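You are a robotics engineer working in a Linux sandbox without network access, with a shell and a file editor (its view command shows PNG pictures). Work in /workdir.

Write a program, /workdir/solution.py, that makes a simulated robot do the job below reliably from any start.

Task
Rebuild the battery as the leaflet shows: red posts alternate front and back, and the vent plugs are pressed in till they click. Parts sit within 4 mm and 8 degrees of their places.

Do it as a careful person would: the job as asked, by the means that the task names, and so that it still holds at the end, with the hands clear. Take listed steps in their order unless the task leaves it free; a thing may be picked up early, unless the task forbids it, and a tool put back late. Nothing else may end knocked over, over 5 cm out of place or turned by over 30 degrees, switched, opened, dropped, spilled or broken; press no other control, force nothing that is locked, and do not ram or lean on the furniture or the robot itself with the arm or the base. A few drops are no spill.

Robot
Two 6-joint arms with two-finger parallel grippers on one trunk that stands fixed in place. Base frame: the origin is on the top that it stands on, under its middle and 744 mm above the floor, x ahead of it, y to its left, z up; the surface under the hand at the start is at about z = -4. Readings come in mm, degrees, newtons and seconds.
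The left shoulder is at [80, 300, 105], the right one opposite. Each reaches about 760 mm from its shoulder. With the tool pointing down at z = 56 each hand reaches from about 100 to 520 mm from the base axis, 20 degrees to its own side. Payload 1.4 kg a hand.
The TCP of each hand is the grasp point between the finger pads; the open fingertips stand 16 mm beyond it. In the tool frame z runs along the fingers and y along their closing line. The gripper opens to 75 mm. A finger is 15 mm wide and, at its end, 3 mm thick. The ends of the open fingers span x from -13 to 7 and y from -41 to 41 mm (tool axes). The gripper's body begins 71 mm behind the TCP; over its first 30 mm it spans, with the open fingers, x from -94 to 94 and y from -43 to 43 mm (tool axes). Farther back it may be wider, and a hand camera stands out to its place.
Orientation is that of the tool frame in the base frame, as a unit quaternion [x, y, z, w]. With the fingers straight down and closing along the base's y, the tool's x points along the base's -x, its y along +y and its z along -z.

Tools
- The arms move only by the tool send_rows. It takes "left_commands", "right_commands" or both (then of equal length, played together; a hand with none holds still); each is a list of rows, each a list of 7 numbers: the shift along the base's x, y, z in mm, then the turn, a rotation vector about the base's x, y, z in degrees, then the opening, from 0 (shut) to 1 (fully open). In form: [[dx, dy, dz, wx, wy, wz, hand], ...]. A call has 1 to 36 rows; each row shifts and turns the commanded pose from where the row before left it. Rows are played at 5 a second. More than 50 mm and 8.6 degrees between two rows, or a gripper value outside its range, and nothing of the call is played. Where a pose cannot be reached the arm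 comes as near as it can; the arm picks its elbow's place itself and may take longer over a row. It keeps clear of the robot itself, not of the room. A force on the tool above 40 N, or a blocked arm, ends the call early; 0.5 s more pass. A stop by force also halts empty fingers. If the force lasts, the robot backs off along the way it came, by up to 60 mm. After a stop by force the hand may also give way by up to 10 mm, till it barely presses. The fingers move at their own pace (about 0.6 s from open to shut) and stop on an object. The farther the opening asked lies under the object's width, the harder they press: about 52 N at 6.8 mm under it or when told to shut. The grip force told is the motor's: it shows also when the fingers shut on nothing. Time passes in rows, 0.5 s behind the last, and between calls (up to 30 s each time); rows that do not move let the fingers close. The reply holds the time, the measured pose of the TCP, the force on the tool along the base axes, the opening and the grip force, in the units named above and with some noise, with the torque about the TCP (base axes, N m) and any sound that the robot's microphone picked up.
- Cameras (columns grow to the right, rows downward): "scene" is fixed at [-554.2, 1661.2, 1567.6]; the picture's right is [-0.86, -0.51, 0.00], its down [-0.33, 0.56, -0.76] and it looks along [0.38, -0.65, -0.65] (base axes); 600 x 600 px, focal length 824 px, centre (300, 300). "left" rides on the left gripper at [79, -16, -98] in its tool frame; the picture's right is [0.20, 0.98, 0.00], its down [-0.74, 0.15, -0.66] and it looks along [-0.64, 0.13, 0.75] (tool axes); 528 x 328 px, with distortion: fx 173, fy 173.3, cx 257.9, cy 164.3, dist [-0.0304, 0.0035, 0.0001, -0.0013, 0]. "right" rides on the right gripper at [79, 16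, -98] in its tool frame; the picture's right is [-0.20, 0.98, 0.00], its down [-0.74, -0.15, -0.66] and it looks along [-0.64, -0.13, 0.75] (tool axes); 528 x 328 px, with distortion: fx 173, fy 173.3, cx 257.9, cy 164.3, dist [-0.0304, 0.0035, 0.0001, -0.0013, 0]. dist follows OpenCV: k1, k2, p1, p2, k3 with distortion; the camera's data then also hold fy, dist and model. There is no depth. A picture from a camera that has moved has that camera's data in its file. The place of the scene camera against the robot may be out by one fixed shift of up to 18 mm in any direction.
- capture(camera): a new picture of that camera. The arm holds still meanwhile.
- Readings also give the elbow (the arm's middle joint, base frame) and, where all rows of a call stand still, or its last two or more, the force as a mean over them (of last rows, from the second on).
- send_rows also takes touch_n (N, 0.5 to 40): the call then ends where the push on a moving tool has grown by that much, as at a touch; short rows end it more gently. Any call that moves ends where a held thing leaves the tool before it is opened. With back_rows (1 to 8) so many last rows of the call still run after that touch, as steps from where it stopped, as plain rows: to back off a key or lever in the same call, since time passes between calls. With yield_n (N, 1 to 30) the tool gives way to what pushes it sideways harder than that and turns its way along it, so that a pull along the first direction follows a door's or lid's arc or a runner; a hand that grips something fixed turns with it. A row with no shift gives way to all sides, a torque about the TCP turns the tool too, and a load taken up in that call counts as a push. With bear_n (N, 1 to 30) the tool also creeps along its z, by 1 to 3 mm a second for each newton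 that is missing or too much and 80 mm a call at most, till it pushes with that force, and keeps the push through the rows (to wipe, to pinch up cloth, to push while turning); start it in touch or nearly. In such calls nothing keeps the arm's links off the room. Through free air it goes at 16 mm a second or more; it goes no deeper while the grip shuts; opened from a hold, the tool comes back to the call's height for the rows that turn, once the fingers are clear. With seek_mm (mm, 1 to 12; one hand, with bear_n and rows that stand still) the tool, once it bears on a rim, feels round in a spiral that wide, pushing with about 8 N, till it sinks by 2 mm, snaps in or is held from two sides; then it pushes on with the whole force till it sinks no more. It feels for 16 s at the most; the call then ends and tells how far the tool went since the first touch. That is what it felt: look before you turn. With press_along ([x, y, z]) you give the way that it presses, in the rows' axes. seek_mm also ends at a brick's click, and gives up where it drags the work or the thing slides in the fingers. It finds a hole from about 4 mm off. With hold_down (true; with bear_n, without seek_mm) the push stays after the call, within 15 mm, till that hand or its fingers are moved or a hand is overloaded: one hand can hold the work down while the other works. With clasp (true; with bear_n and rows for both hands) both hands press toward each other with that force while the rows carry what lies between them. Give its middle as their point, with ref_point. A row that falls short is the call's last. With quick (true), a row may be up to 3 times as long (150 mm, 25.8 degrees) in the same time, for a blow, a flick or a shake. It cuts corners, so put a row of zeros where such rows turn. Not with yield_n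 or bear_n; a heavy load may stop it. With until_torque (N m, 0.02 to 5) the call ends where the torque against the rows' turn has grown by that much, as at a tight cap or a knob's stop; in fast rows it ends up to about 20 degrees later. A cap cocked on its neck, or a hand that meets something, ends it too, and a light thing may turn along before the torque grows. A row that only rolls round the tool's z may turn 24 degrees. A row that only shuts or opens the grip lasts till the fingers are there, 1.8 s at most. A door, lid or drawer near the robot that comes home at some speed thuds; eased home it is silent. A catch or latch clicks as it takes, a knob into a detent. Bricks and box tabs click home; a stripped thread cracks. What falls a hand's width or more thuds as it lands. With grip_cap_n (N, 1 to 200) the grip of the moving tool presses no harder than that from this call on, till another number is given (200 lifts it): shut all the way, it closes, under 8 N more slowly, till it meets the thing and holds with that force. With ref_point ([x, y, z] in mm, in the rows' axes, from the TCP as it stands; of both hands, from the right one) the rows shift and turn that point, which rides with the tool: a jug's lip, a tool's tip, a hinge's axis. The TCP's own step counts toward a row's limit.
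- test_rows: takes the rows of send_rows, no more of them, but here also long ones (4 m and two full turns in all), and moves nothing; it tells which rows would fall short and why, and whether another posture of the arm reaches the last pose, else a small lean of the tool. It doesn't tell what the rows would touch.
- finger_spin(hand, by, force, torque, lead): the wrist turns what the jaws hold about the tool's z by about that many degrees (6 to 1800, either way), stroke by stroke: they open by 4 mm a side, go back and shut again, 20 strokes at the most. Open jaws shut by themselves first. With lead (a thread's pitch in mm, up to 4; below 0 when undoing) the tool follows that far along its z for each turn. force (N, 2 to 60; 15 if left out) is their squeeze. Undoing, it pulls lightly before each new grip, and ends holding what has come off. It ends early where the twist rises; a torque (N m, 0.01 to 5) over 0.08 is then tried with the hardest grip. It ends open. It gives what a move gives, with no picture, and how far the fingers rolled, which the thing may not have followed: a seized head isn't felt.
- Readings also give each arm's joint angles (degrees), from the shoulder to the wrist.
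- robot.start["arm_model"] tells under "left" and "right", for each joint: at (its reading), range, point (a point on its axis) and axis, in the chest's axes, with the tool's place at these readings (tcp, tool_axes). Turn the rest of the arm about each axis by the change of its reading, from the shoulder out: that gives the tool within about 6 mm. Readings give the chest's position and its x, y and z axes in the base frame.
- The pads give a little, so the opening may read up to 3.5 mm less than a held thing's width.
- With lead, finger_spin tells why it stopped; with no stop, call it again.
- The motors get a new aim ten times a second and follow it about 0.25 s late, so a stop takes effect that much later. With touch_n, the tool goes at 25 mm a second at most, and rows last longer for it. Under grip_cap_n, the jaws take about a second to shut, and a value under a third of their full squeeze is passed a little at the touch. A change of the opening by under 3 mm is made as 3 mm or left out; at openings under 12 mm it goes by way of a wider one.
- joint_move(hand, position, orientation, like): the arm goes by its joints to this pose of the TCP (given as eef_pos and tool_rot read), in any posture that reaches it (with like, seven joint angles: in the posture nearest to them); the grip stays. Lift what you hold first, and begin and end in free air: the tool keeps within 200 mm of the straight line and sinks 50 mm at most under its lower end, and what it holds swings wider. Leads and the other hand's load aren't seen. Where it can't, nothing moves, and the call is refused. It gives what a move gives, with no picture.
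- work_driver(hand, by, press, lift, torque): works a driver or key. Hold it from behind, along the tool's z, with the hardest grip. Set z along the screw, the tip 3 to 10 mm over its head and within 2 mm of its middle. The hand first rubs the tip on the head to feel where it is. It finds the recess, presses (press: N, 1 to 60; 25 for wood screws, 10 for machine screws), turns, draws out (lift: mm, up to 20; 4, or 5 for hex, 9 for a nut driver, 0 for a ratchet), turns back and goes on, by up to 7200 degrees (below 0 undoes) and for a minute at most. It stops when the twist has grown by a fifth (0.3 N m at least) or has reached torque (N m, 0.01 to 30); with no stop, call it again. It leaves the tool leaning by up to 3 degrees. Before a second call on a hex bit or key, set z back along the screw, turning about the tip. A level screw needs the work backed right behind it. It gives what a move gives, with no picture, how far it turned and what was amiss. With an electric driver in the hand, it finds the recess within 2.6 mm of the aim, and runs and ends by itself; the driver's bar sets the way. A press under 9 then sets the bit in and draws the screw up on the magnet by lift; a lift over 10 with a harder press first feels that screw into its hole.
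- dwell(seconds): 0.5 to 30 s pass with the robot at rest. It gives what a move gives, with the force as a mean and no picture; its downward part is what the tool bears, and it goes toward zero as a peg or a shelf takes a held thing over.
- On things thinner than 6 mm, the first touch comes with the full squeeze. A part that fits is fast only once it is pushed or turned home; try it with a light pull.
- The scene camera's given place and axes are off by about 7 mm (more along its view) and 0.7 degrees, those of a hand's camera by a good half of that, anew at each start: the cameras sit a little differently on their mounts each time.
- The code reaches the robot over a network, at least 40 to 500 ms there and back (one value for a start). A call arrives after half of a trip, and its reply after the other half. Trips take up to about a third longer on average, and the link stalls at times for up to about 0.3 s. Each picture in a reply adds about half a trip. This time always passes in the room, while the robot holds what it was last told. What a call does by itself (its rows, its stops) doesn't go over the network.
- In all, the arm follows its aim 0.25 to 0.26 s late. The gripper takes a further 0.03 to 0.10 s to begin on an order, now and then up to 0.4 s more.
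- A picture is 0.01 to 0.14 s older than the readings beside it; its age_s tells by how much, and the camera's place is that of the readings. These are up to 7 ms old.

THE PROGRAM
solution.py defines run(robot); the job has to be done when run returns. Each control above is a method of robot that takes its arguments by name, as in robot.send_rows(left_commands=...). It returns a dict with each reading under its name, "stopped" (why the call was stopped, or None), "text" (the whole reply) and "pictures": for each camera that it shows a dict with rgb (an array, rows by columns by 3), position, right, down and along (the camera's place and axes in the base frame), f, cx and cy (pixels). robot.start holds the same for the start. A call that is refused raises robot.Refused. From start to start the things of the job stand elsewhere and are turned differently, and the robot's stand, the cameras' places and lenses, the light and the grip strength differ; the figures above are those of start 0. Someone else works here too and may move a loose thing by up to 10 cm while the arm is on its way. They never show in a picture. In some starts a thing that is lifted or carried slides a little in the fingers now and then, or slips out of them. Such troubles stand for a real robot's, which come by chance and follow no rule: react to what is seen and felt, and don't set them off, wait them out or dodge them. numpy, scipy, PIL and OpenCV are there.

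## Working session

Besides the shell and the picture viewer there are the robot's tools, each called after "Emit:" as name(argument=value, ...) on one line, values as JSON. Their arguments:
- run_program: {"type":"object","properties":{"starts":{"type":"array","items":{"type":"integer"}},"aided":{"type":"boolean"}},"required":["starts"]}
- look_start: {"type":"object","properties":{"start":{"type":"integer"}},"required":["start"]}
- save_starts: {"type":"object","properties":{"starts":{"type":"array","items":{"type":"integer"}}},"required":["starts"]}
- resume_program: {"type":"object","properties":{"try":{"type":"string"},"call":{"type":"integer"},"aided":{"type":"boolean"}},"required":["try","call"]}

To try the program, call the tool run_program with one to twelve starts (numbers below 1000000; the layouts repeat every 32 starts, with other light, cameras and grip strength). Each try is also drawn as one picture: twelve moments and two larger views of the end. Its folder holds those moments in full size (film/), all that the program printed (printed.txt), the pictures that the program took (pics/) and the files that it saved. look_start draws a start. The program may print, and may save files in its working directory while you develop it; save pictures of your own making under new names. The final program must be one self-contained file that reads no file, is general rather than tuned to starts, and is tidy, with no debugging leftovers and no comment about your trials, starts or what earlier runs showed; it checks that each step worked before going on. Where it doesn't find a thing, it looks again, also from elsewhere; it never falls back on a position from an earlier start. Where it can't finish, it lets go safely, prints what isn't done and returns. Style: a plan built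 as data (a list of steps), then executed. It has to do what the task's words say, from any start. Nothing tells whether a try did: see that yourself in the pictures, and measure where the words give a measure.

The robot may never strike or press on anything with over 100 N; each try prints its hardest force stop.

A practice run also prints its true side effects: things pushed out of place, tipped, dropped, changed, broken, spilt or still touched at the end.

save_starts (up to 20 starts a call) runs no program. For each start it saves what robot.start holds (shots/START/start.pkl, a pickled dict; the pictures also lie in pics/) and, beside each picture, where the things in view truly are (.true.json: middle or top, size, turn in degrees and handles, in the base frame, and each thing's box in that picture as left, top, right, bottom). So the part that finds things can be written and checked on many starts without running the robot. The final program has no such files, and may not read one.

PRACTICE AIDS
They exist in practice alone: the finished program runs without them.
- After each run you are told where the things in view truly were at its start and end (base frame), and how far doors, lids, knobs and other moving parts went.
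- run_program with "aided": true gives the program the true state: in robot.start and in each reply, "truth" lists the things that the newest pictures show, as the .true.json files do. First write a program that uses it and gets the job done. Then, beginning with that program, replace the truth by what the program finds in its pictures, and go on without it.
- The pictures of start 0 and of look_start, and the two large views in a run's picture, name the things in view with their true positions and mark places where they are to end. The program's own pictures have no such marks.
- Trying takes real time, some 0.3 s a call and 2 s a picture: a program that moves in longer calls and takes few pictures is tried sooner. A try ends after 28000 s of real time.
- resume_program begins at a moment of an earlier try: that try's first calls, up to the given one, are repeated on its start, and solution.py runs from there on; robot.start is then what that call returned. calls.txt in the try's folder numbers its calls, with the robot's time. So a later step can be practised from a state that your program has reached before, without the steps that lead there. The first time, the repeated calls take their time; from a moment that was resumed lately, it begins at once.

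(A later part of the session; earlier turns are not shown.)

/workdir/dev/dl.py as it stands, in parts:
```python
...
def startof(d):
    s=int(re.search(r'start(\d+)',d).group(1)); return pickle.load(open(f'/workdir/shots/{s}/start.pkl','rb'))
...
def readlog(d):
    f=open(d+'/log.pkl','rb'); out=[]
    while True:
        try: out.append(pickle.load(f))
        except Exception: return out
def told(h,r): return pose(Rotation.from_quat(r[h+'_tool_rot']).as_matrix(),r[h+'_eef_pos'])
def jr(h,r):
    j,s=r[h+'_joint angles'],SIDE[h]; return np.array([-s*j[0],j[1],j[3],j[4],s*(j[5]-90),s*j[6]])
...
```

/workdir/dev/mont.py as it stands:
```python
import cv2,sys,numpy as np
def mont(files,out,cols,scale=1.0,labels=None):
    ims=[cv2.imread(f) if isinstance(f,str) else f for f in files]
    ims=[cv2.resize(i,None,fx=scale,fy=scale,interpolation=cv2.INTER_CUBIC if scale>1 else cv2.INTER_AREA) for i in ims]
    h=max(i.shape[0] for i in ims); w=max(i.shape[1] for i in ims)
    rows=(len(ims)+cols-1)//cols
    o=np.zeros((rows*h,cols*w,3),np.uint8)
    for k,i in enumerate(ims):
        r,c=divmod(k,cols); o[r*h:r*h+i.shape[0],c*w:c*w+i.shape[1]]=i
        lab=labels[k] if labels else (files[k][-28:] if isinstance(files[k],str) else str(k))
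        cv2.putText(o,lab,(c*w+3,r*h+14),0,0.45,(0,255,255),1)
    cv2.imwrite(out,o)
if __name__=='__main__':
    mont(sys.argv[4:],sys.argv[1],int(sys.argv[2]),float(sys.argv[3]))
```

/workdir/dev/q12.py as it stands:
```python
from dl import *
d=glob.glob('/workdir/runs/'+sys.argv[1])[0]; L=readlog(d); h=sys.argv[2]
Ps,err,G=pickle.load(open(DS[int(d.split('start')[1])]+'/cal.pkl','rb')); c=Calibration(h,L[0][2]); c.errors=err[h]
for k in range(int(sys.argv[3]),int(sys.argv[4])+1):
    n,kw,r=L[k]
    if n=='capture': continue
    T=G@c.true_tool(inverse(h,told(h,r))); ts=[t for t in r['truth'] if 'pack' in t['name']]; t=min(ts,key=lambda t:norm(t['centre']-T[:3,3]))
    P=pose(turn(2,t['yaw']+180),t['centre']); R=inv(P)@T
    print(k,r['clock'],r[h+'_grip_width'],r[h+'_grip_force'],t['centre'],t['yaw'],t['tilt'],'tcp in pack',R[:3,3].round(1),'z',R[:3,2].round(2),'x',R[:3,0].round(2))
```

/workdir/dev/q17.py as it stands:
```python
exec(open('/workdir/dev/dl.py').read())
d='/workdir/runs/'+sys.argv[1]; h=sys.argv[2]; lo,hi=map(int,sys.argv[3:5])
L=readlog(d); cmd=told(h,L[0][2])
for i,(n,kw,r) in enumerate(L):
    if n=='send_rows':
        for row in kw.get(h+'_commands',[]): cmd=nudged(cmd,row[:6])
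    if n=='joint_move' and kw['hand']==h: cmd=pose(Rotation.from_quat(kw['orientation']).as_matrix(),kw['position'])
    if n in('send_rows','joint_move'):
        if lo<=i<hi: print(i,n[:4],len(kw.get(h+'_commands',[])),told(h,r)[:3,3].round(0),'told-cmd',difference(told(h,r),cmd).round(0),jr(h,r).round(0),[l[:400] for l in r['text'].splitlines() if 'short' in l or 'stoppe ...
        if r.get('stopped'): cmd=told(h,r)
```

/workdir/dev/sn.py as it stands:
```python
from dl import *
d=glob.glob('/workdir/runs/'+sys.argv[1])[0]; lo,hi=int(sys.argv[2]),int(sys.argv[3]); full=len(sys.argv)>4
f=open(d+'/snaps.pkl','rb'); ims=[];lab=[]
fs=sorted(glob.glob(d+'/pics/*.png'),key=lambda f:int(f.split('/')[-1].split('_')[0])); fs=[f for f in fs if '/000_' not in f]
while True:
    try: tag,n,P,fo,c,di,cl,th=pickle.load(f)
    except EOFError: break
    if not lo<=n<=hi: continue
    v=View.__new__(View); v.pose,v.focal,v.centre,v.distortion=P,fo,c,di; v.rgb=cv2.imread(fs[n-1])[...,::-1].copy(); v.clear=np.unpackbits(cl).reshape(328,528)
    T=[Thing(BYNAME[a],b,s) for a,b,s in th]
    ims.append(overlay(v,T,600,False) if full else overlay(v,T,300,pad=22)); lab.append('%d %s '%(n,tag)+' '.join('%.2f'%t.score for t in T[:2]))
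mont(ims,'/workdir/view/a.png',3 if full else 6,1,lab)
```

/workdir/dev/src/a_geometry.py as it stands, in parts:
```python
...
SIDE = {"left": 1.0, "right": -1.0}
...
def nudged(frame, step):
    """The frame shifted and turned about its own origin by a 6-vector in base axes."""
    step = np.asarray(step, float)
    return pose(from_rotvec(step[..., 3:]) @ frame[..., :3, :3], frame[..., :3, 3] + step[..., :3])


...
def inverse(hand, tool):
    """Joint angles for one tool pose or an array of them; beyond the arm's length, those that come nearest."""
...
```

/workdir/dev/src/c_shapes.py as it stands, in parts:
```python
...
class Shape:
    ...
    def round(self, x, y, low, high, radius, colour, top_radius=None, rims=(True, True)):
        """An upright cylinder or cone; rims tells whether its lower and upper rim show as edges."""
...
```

View /workdir/view/a.png

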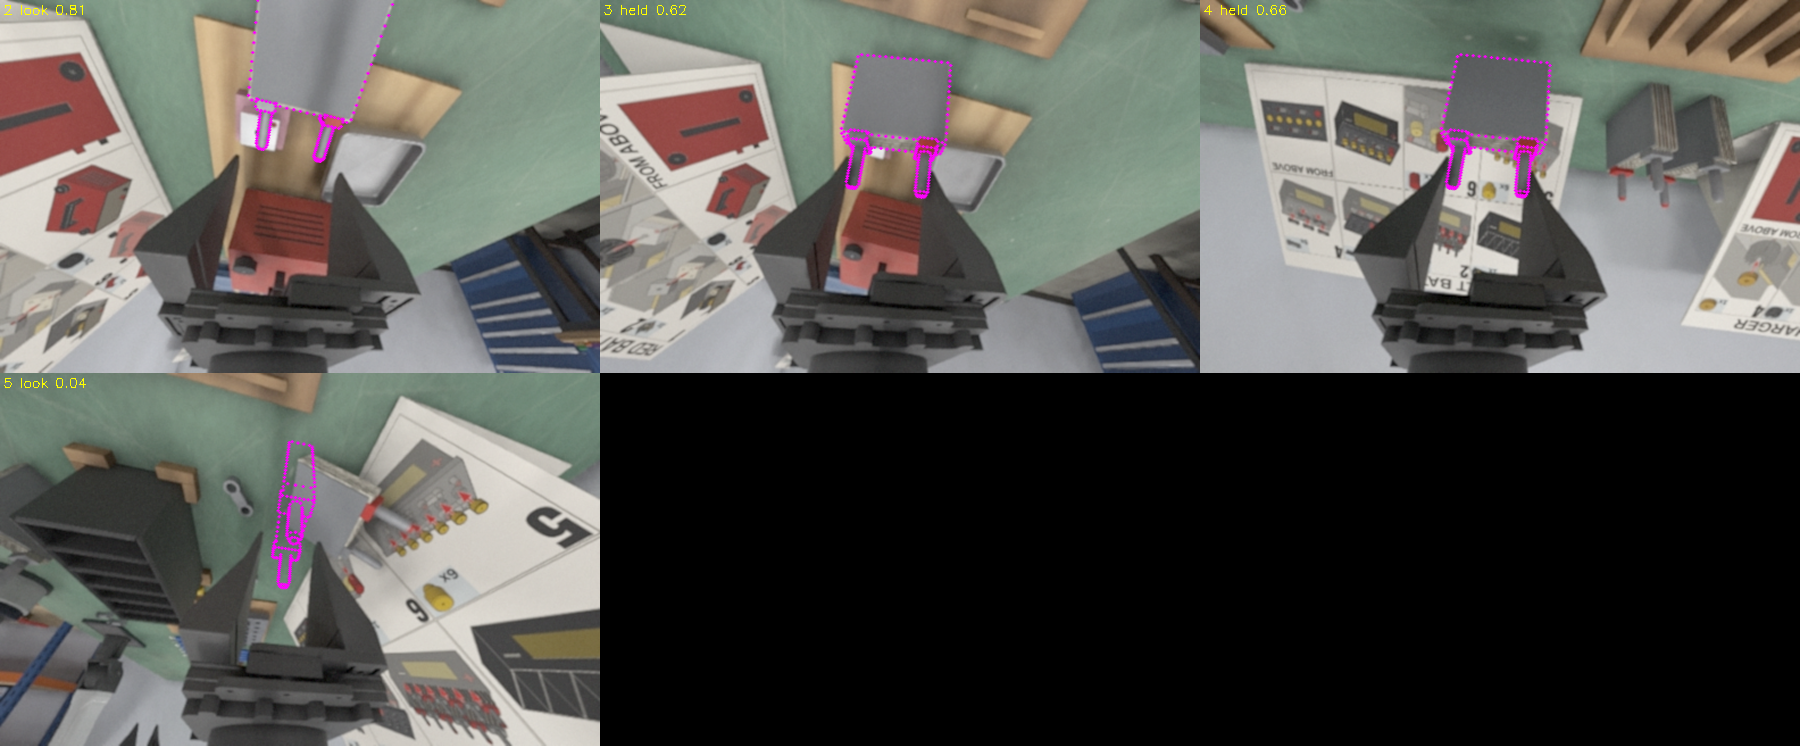

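```bash
cd /workdir/dev; python - <<'EOF'
from dl import *
st=startof('start3'); print(st['arm_model']['left']['range'])
h='left';L=readlog('/workdir/runs/019_start3'); cmd=told(h,L[0][2])
for i,(n,kw,r) in enumerate(L[:16]):
    if n=='send_rows':
        for row in kw.get(h+'_commands',[]):
            cmd=nudged(cmd,row[:6])
            if i>=12: print(i,np.round(row,1),inverse(h,cmd))
        if i>=12: print('  told',inverse(h,told(h,r)),jr(h,r))
        if 'out of reach' in r['text']: cmd=told(h,r)
print(L[13][2]['text'][:900])
# max q4 commanded without complaint
for d in glob.glob('/workdir/runs/01[589]_*'):
  L=readlog(d)
  for h in SIDE:
    cmd=told(h,L[0][2]); best=0
    for i,(n,kw,r) in enumerate(L):
        if r.get('stopped') or 'out of reach' in r.get('text',''): break
        for row in kw.get(h+'_commands',[]):
            cmd=nudged(cmd,row[:6]); q=inverse(h,cmd)
            if q[3]>best: best,bq=q[3],q
    if best>87.5: print(d[-12:],h,bq)
EOF
```

```text
[[-148.0, 173.0], [-88.0, 118.0], [0.0, 0.0], [2.0, 175.0], [-88.0, 88.0], [2.0, 178.0], [-118.0, 118.0]]
12 [0. 0. 0. 0. 0. 0. 0.] [-40.8  -13.93 133.09  79.85  28.4  -48.42]
12 [0. 0. 0. 0. 0. 0. 0.] [-40.8  -13.93 133.09  79.85  28.4  -48.42]
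  told [-40.82 -13.6  133.44  78.43  27.68 -48.7 ] [-40.9 -13.7 133.5  78.4  27.7 -48.7]
13 [-0.3  3.2 12.6  1.2  0.2 -0.4  0. ] [-40.77 -14.54 131.31  83.11  29.29 -48.6 ]
13 [-0.   0.1  8.8 -0.  -0.   0.   0. ] [-40.74 -15.03 129.61  85.27  29.3  -48.63]
13 [-0.   0.1  8.8 -0.  -0.   0.   0. ] [-40.71 -15.42 127.86  87.38  29.31 -48.66]
13 [ 1.1 -0.8  8.  -0.3 -0.4  0.   0. ] [-40.68 -15.74 126.07  89.    29.32 -48.7 ]
13 [0. 0. 0. 0. 0. 0. 0.] [-40.68 -15.74 126.07  89.    29.32 -48.7 ]
  told [-40.63 -14.97 128.64  84.95  27.81 -49.03] [-40.7 -14.9 128.6  85.   27.8 -48.9]
14 [ 1.1  8.8 19.5  3.5 -1.6 -1.6  0. ] [-41.25 -16.38 127.25  89.    31.66 -48.67]
14 [ 1.3  0.3  8.8  0.3 -6.4 -0.7  0. ] [-44.02 -19.26 127.9   89.    35.29 -44.54]
14 [ 1.8 -0.4  8.7  0.1 -6.6 -0.7  0. ] [-46.96 -21.74 128.52  89.    39.21 -40.12]
  told [-40.67 -15.1  128.32  85.08  27.87 -48.9 ] [-40.6 -15.1 128.3  85.1  27.8 -49. ]
15 [-0.  -0.3 -0.6 -0.3 -0.1 -0.1  0.2] [-40.65 -15.34 128.45  84.83  27.73 -49.05]
15 [0.  0.  0.  0.  0.  0.  0.2] [-40.65 -15.34 128.45  84.83  27.73 -49.05]
  told [-40.57 -15.16 128.21  86.28  28.46 -48.88] [-40.6 -15.1 128.2  86.2  28.5 -49. ]
clock: 35.0
left_eef_pos: [211.1, 311.3, 131.0]
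left_tool_rot: [0.703, 0.652, 0.225, -0.174]
left_wrist_force: [-0.7, -0.1, -6.1]
left_wrist_torque: [-0.03, -0.09, -0.02]
left_grip_width: 8.1
left_grip_force: 50.8
left_joint angles: [40.7, -14.9, 0.0, 128.6, 85.0, 117.8, -48.9]
left_elbow: [23.9, 331.0, 359.9]
left hand out of reach, approached as far as the arm can: row 4 (row 4: joint 4 at its end (1 is at the shoulder); short by 6.0 mm and 0.0 degrees)
right_eef_pos: [134.3, -580.1, 229.9]
right_tool_rot: [0.601, 0.78, -0.106, 0.134]
right_wrist_force: [-0.2, 1.3, -0.6]
right_wrist_torque: [0.05, 0.02, -0.06]
right_grip_width: 75.1
right_grip_force: 0.0
right_joint angles: [-75.0, -0.1, 0.0, 80.0, 80.4, 90.4, 0.2]
right_elbow: [64.9, -319.1, 368.9]
left joints allow a turn about the tool's z of: [0.0, -160.0]
chest position: [-0.1, 0.0, 105.0]
chest axes: [[1.0, 0.0, 0.0], [0.0, 1.0, 
s/019_start5 left [ 4.54 37.79 56.16 88.62 -4.11  4.06]
/019_start11 left [  77.32   12.09  110.47   88.01  -75.62 -118.5 ]
```

```bash
cd /workdir/dev; python q12.py 019_start19 left 10 15;  python q12.py 019_start19 left 79 84; python q12.py 019_start7 left 47 55; python q12.py 019_start11 left 41 48;  python q17.py 019_start11 left 3 9; grep settle ../runs/019_start11/trace.txt | head -3; python q17.py 019_start7 right 3 10; python sn.py 019_start19 1 26 full
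```

```text
10 23.0 71.9 0.0 [458.0, 748.0, 18.0] -104.0 77 tcp in pack [28.3 -0.1 10.2] z [ 0.8  -0.01 -0.6 ] x [-0.6   0.01 -0.8 ]
11 24.9 62.7 13.2 [458.0, 747.0, 18.0] -104.0 78 tcp in pack [29.1 -0.1 10.1] z [ 0.8  -0.01 -0.6 ] x [-0.6   0.01 -0.8 ]
12 27.6 51.3 0.1 [465.0, 757.0, 20.0] -104.0 78 tcp in pack [23.3  2.2 51.2] z [ 0.71 -0.04 -0.7 ] x [-0.7  -0.02 -0.71]
13 28.7 51.3 0.0 [463.0, 748.0, 18.0] -104.0 78 tcp in pack [32.1  3.2 49.4] z [ 0.71 -0.04 -0.71] x [-0.71 -0.02 -0.71]
14 30.1 51.3 0.1 [465.0, 747.0, 18.0] -104.0 78 tcp in pack [31.2  3.5 69. ] z [ 0.72 -0.05 -0.69] x [-0.69 -0.03 -0.72]
15 31.1 51.3 0.1 [465.0, 747.0, 18.0] -104.0 78 tcp in pack [30.6  4.5 67.2] z [ 0.72 -0.05 -0.69] x [-0.7  -0.03 -0.72]
79 173.4 72.4 0.1 [466.0, 747.0, 18.0] -104.0 78 tcp in pack [23.  -1.2 13. ] z [ 0.79 -0.04 -0.61] x [-0.61  0.06 -0.79]
80 175.2 63.8 13.6 [465.0, 746.0, 18.0] -104.0 78 tcp in pack [24.8 -1.8 14.1] z [ 0.79 -0.05 -0.61] x [-0.61  0.06 -0.79]
81 179.2 35.0 0.0 [470.0, 748.0, 18.0] -104.0 78 tcp in pack [30.4 -1.4 62.5] z [ 0.71 -0.07 -0.7 ] x [-0.7   0.01 -0.71]
82 180.4 35.0 0.1 [472.0, 746.0, 18.0] -104.0 78 tcp in pack [29.5  1.2 57.2] z [ 0.7  -0.07 -0.71] x [-0.71  0.02 -0.7 ]
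83 181.7 35.0 0.2 [473.0, 746.0, 18.0] -104.0 78 tcp in pack [29.7  1.8 84.6] z [ 0.74 -0.09 -0.67] x [-0.67 -0.01 -0.74]
84 182.7 35.0 0.1 [473.0, 746.0, 18.0] -104.0 78 tcp in pack [28.9  0.9 85.8] z [ 0.74 -0.09 -0.67] x [-0.67 -0.01 -0.74]
47 108.7 71.9 0.1 [478.0, -48.0, 18.0] 178.0 80 tcp in pack [31.3  0.3 13.2] z [ 0.65 -0.01 -0.76] x [-0.76  0.   -0.65]
48 110.7 59.1 9.5 [478.0, -47.0, 18.0] 178.0 80 tcp in pack [31.4 -0.9 13.5] z [ 0.65 -0.01 -0.76] x [-0.76  0.   -0.65]
49 115.5 58.7 7.4 [471.0, -50.0, 47.0] -178.0 36 tcp in pack [18.7  0.9 44.5] z [ 0.48 -0.12 -0.87] x [-0.87  0.02 -0.49]
50 117.6 58.4 6.7 [471.0, -50.0, 48.0] -177.0 34 tcp in pack [17.4  0.4 45.5] z [ 0.48 -0.14 -0.87] x [-0.87  0.04 -0.48]
51 118.8 58.1 49.3 [471.0, -50.0, 48.0] -177.0 34 tcp in pack [17.8  0.6 45.3] z [ 0.48 -0.14 -0.87] x [-0.87  0.04 -0.48]
52 121.4 0.0 38.9 [489.0, -59.0, 52.0] -153.0 0 tcp in pack [ 6.9  0.8 90.5] z [ 0.42 -0.43 -0.8 ] x [-0.76  0.32 -0.57]
53 122.7 0.0 39.2 [489.0, -60.0, 52.0] -153.0 0 tcp in pack [ 6.9  1.5 90.5] z [ 0.42 -0.43 -0.8 ] x [-0.76  0.32 -0.57]
54 124.1 0.0 39.6 [489.0, -60.0, 52.0] -153.0 0 tcp in pack [  7.1   1.7 116. ] z [ 0.43 -0.47 -0.77] x [-0.74  0.29 -0.6 ]
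55 125.2 0.0 39.3 [489.0, -60.0, 52.0] -153.0 0 tcp in pack [  6.7   2.  116.7] z [ 0.43 -0.47 -0.77] x [-0.74  0.29 -0.6 ]
41 76.6 21.2 0.0 [558.0, 629.0, 28.0] 78.0 72 tcp in pack [-35.9  21.4  39.9] z [-0.73  0.23 -0.64] x [ 0.67  0.12 -0.73]
42 79.0 21.2 0.1 [558.0, 629.0, 28.0] 78.0 72 tcp in pack [-36.1  22.4  16.8] z [-0.73  0.23 -0.64] x [ 0.67  0.12 -0.73]
43 80.8 21.2 0.1 [558.0, 629.0, 28.0] 78.0 72 tcp in pack [-35.6  21.7  15.8] z [-0.73  0.23 -0.65] x [ 0.68  0.12 -0.72]
44 82.8 8.6 34.8 [557.0, 629.0, 28.0] 78.0 72 tcp in pack [-35.6  23.1  15.9] z [-0.73  0.23 -0.64] x [ 0.68  0.12 -0.72]
45 87.4 8.6 34.7 [564.0, 620.0, 51.0] 60.0 45 tcp in pack [-27.   11.7  43.5] z [-0.63  0.22 -0.74] x [ 0.78  0.2  -0.6 ]
46 89.2 8.6 35.2 [563.0, 619.0, 52.0] 59.0 43 tcp in pack [-25.9  10.9  45.4] z [-0.63  0.22 -0.74] x [ 0.77  0.21 -0.6 ]
47 90.2 8.6 34.5 [563.0, 619.0, 52.0] 59.0 43 tcp in pack [-25.9  10.9  45.2] z [-0.63  0.22 -0.74] x [ 0.77  0.21 -0.6 ]
48 91.8 8.6 35.4 [574.0, 628.0, 97.0] 60.0 31 tcp in pack [-14.3   8.2  52. ] z [-0.68  0.26 -0.69] x [ 0.73  0.22 -0.64]
3 send 14 [589. 663.  91.] told-cmd [ 2. -5. -2. -0.  0. -1.] [32. 51. 52. 26. 18. 37.] 
5 send 8 [585. 667.  83.] told-cmd [ 1. -0.  7.  0. -1. -0.] [32. 52. 52. 27. 21. 37.] 
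6 send 8 [582. 670.  75.] told-cmd [-1.  2.  3.  0. -0.  0.] [32. 53. 52. 26. 21. 37.] 
7 send 8 [583. 666.  71.] told-cmd [-0. -1. -2. -0.  0. -0.] [32. 53. 53. 26. 21. 37.] 
8 send 2 [583. 666.  72.] told-cmd [-1. -1. -2. -0.  0.  0.] [32. 53. 52. 26. 21. 37.] 
5/1 t12    settle [-1.3  0.4 -6.6 -0.1  0.5  0.2] [ 0.0  0.3  0.6 -0.4  0.2 -0.0]
6/1 t14    settle [ 1.5 -2.1  1.5 -0.0 -0.1 -0.2] [-0.2 -0.1 -0.1  0.1 -0.0  0.1]
7/1 t17    settle [ 0.6  1.9  5.5  0.2 -0.3 -0.0] [ 0.1 -0.0 -1.0  0.6 -0.1 -0.1]
3 send 14 [504. -44.  74.] told-cmd [-1.  0.  5.  0. -0.  0.] [ 32.  38.  68.  47. -16. -31.] 
5 send 8 [502. -42.  50.] told-cmd [-2.  0. -6. -0.  1.  0.] [ 33.  38.  73.  41. -16. -31.] 
6 send 8 [504. -43.  53.] told-cmd [-2. -0. -7. -1.  1.  0.] [ 33.  38.  73.  41. -16. -31.] 
7 send 8 [506. -42.  57.] told-cmd [-1.  0. -4. -0.  0.  0.] [ 33.  38.  73.  41. -16. -31.] 
8 send 9 [507. -42.  44.] told-cmd [ 0. -0.  2. -0. -0. -0.] [ 33.  38.  76.  37. -16. -31.] 
9 send 2 [507. -42.  43.] told-cmd [ 0. -0.  2. -0. -0. -0.] [ 33.  38.  76.  37. -16. -31.] 
```

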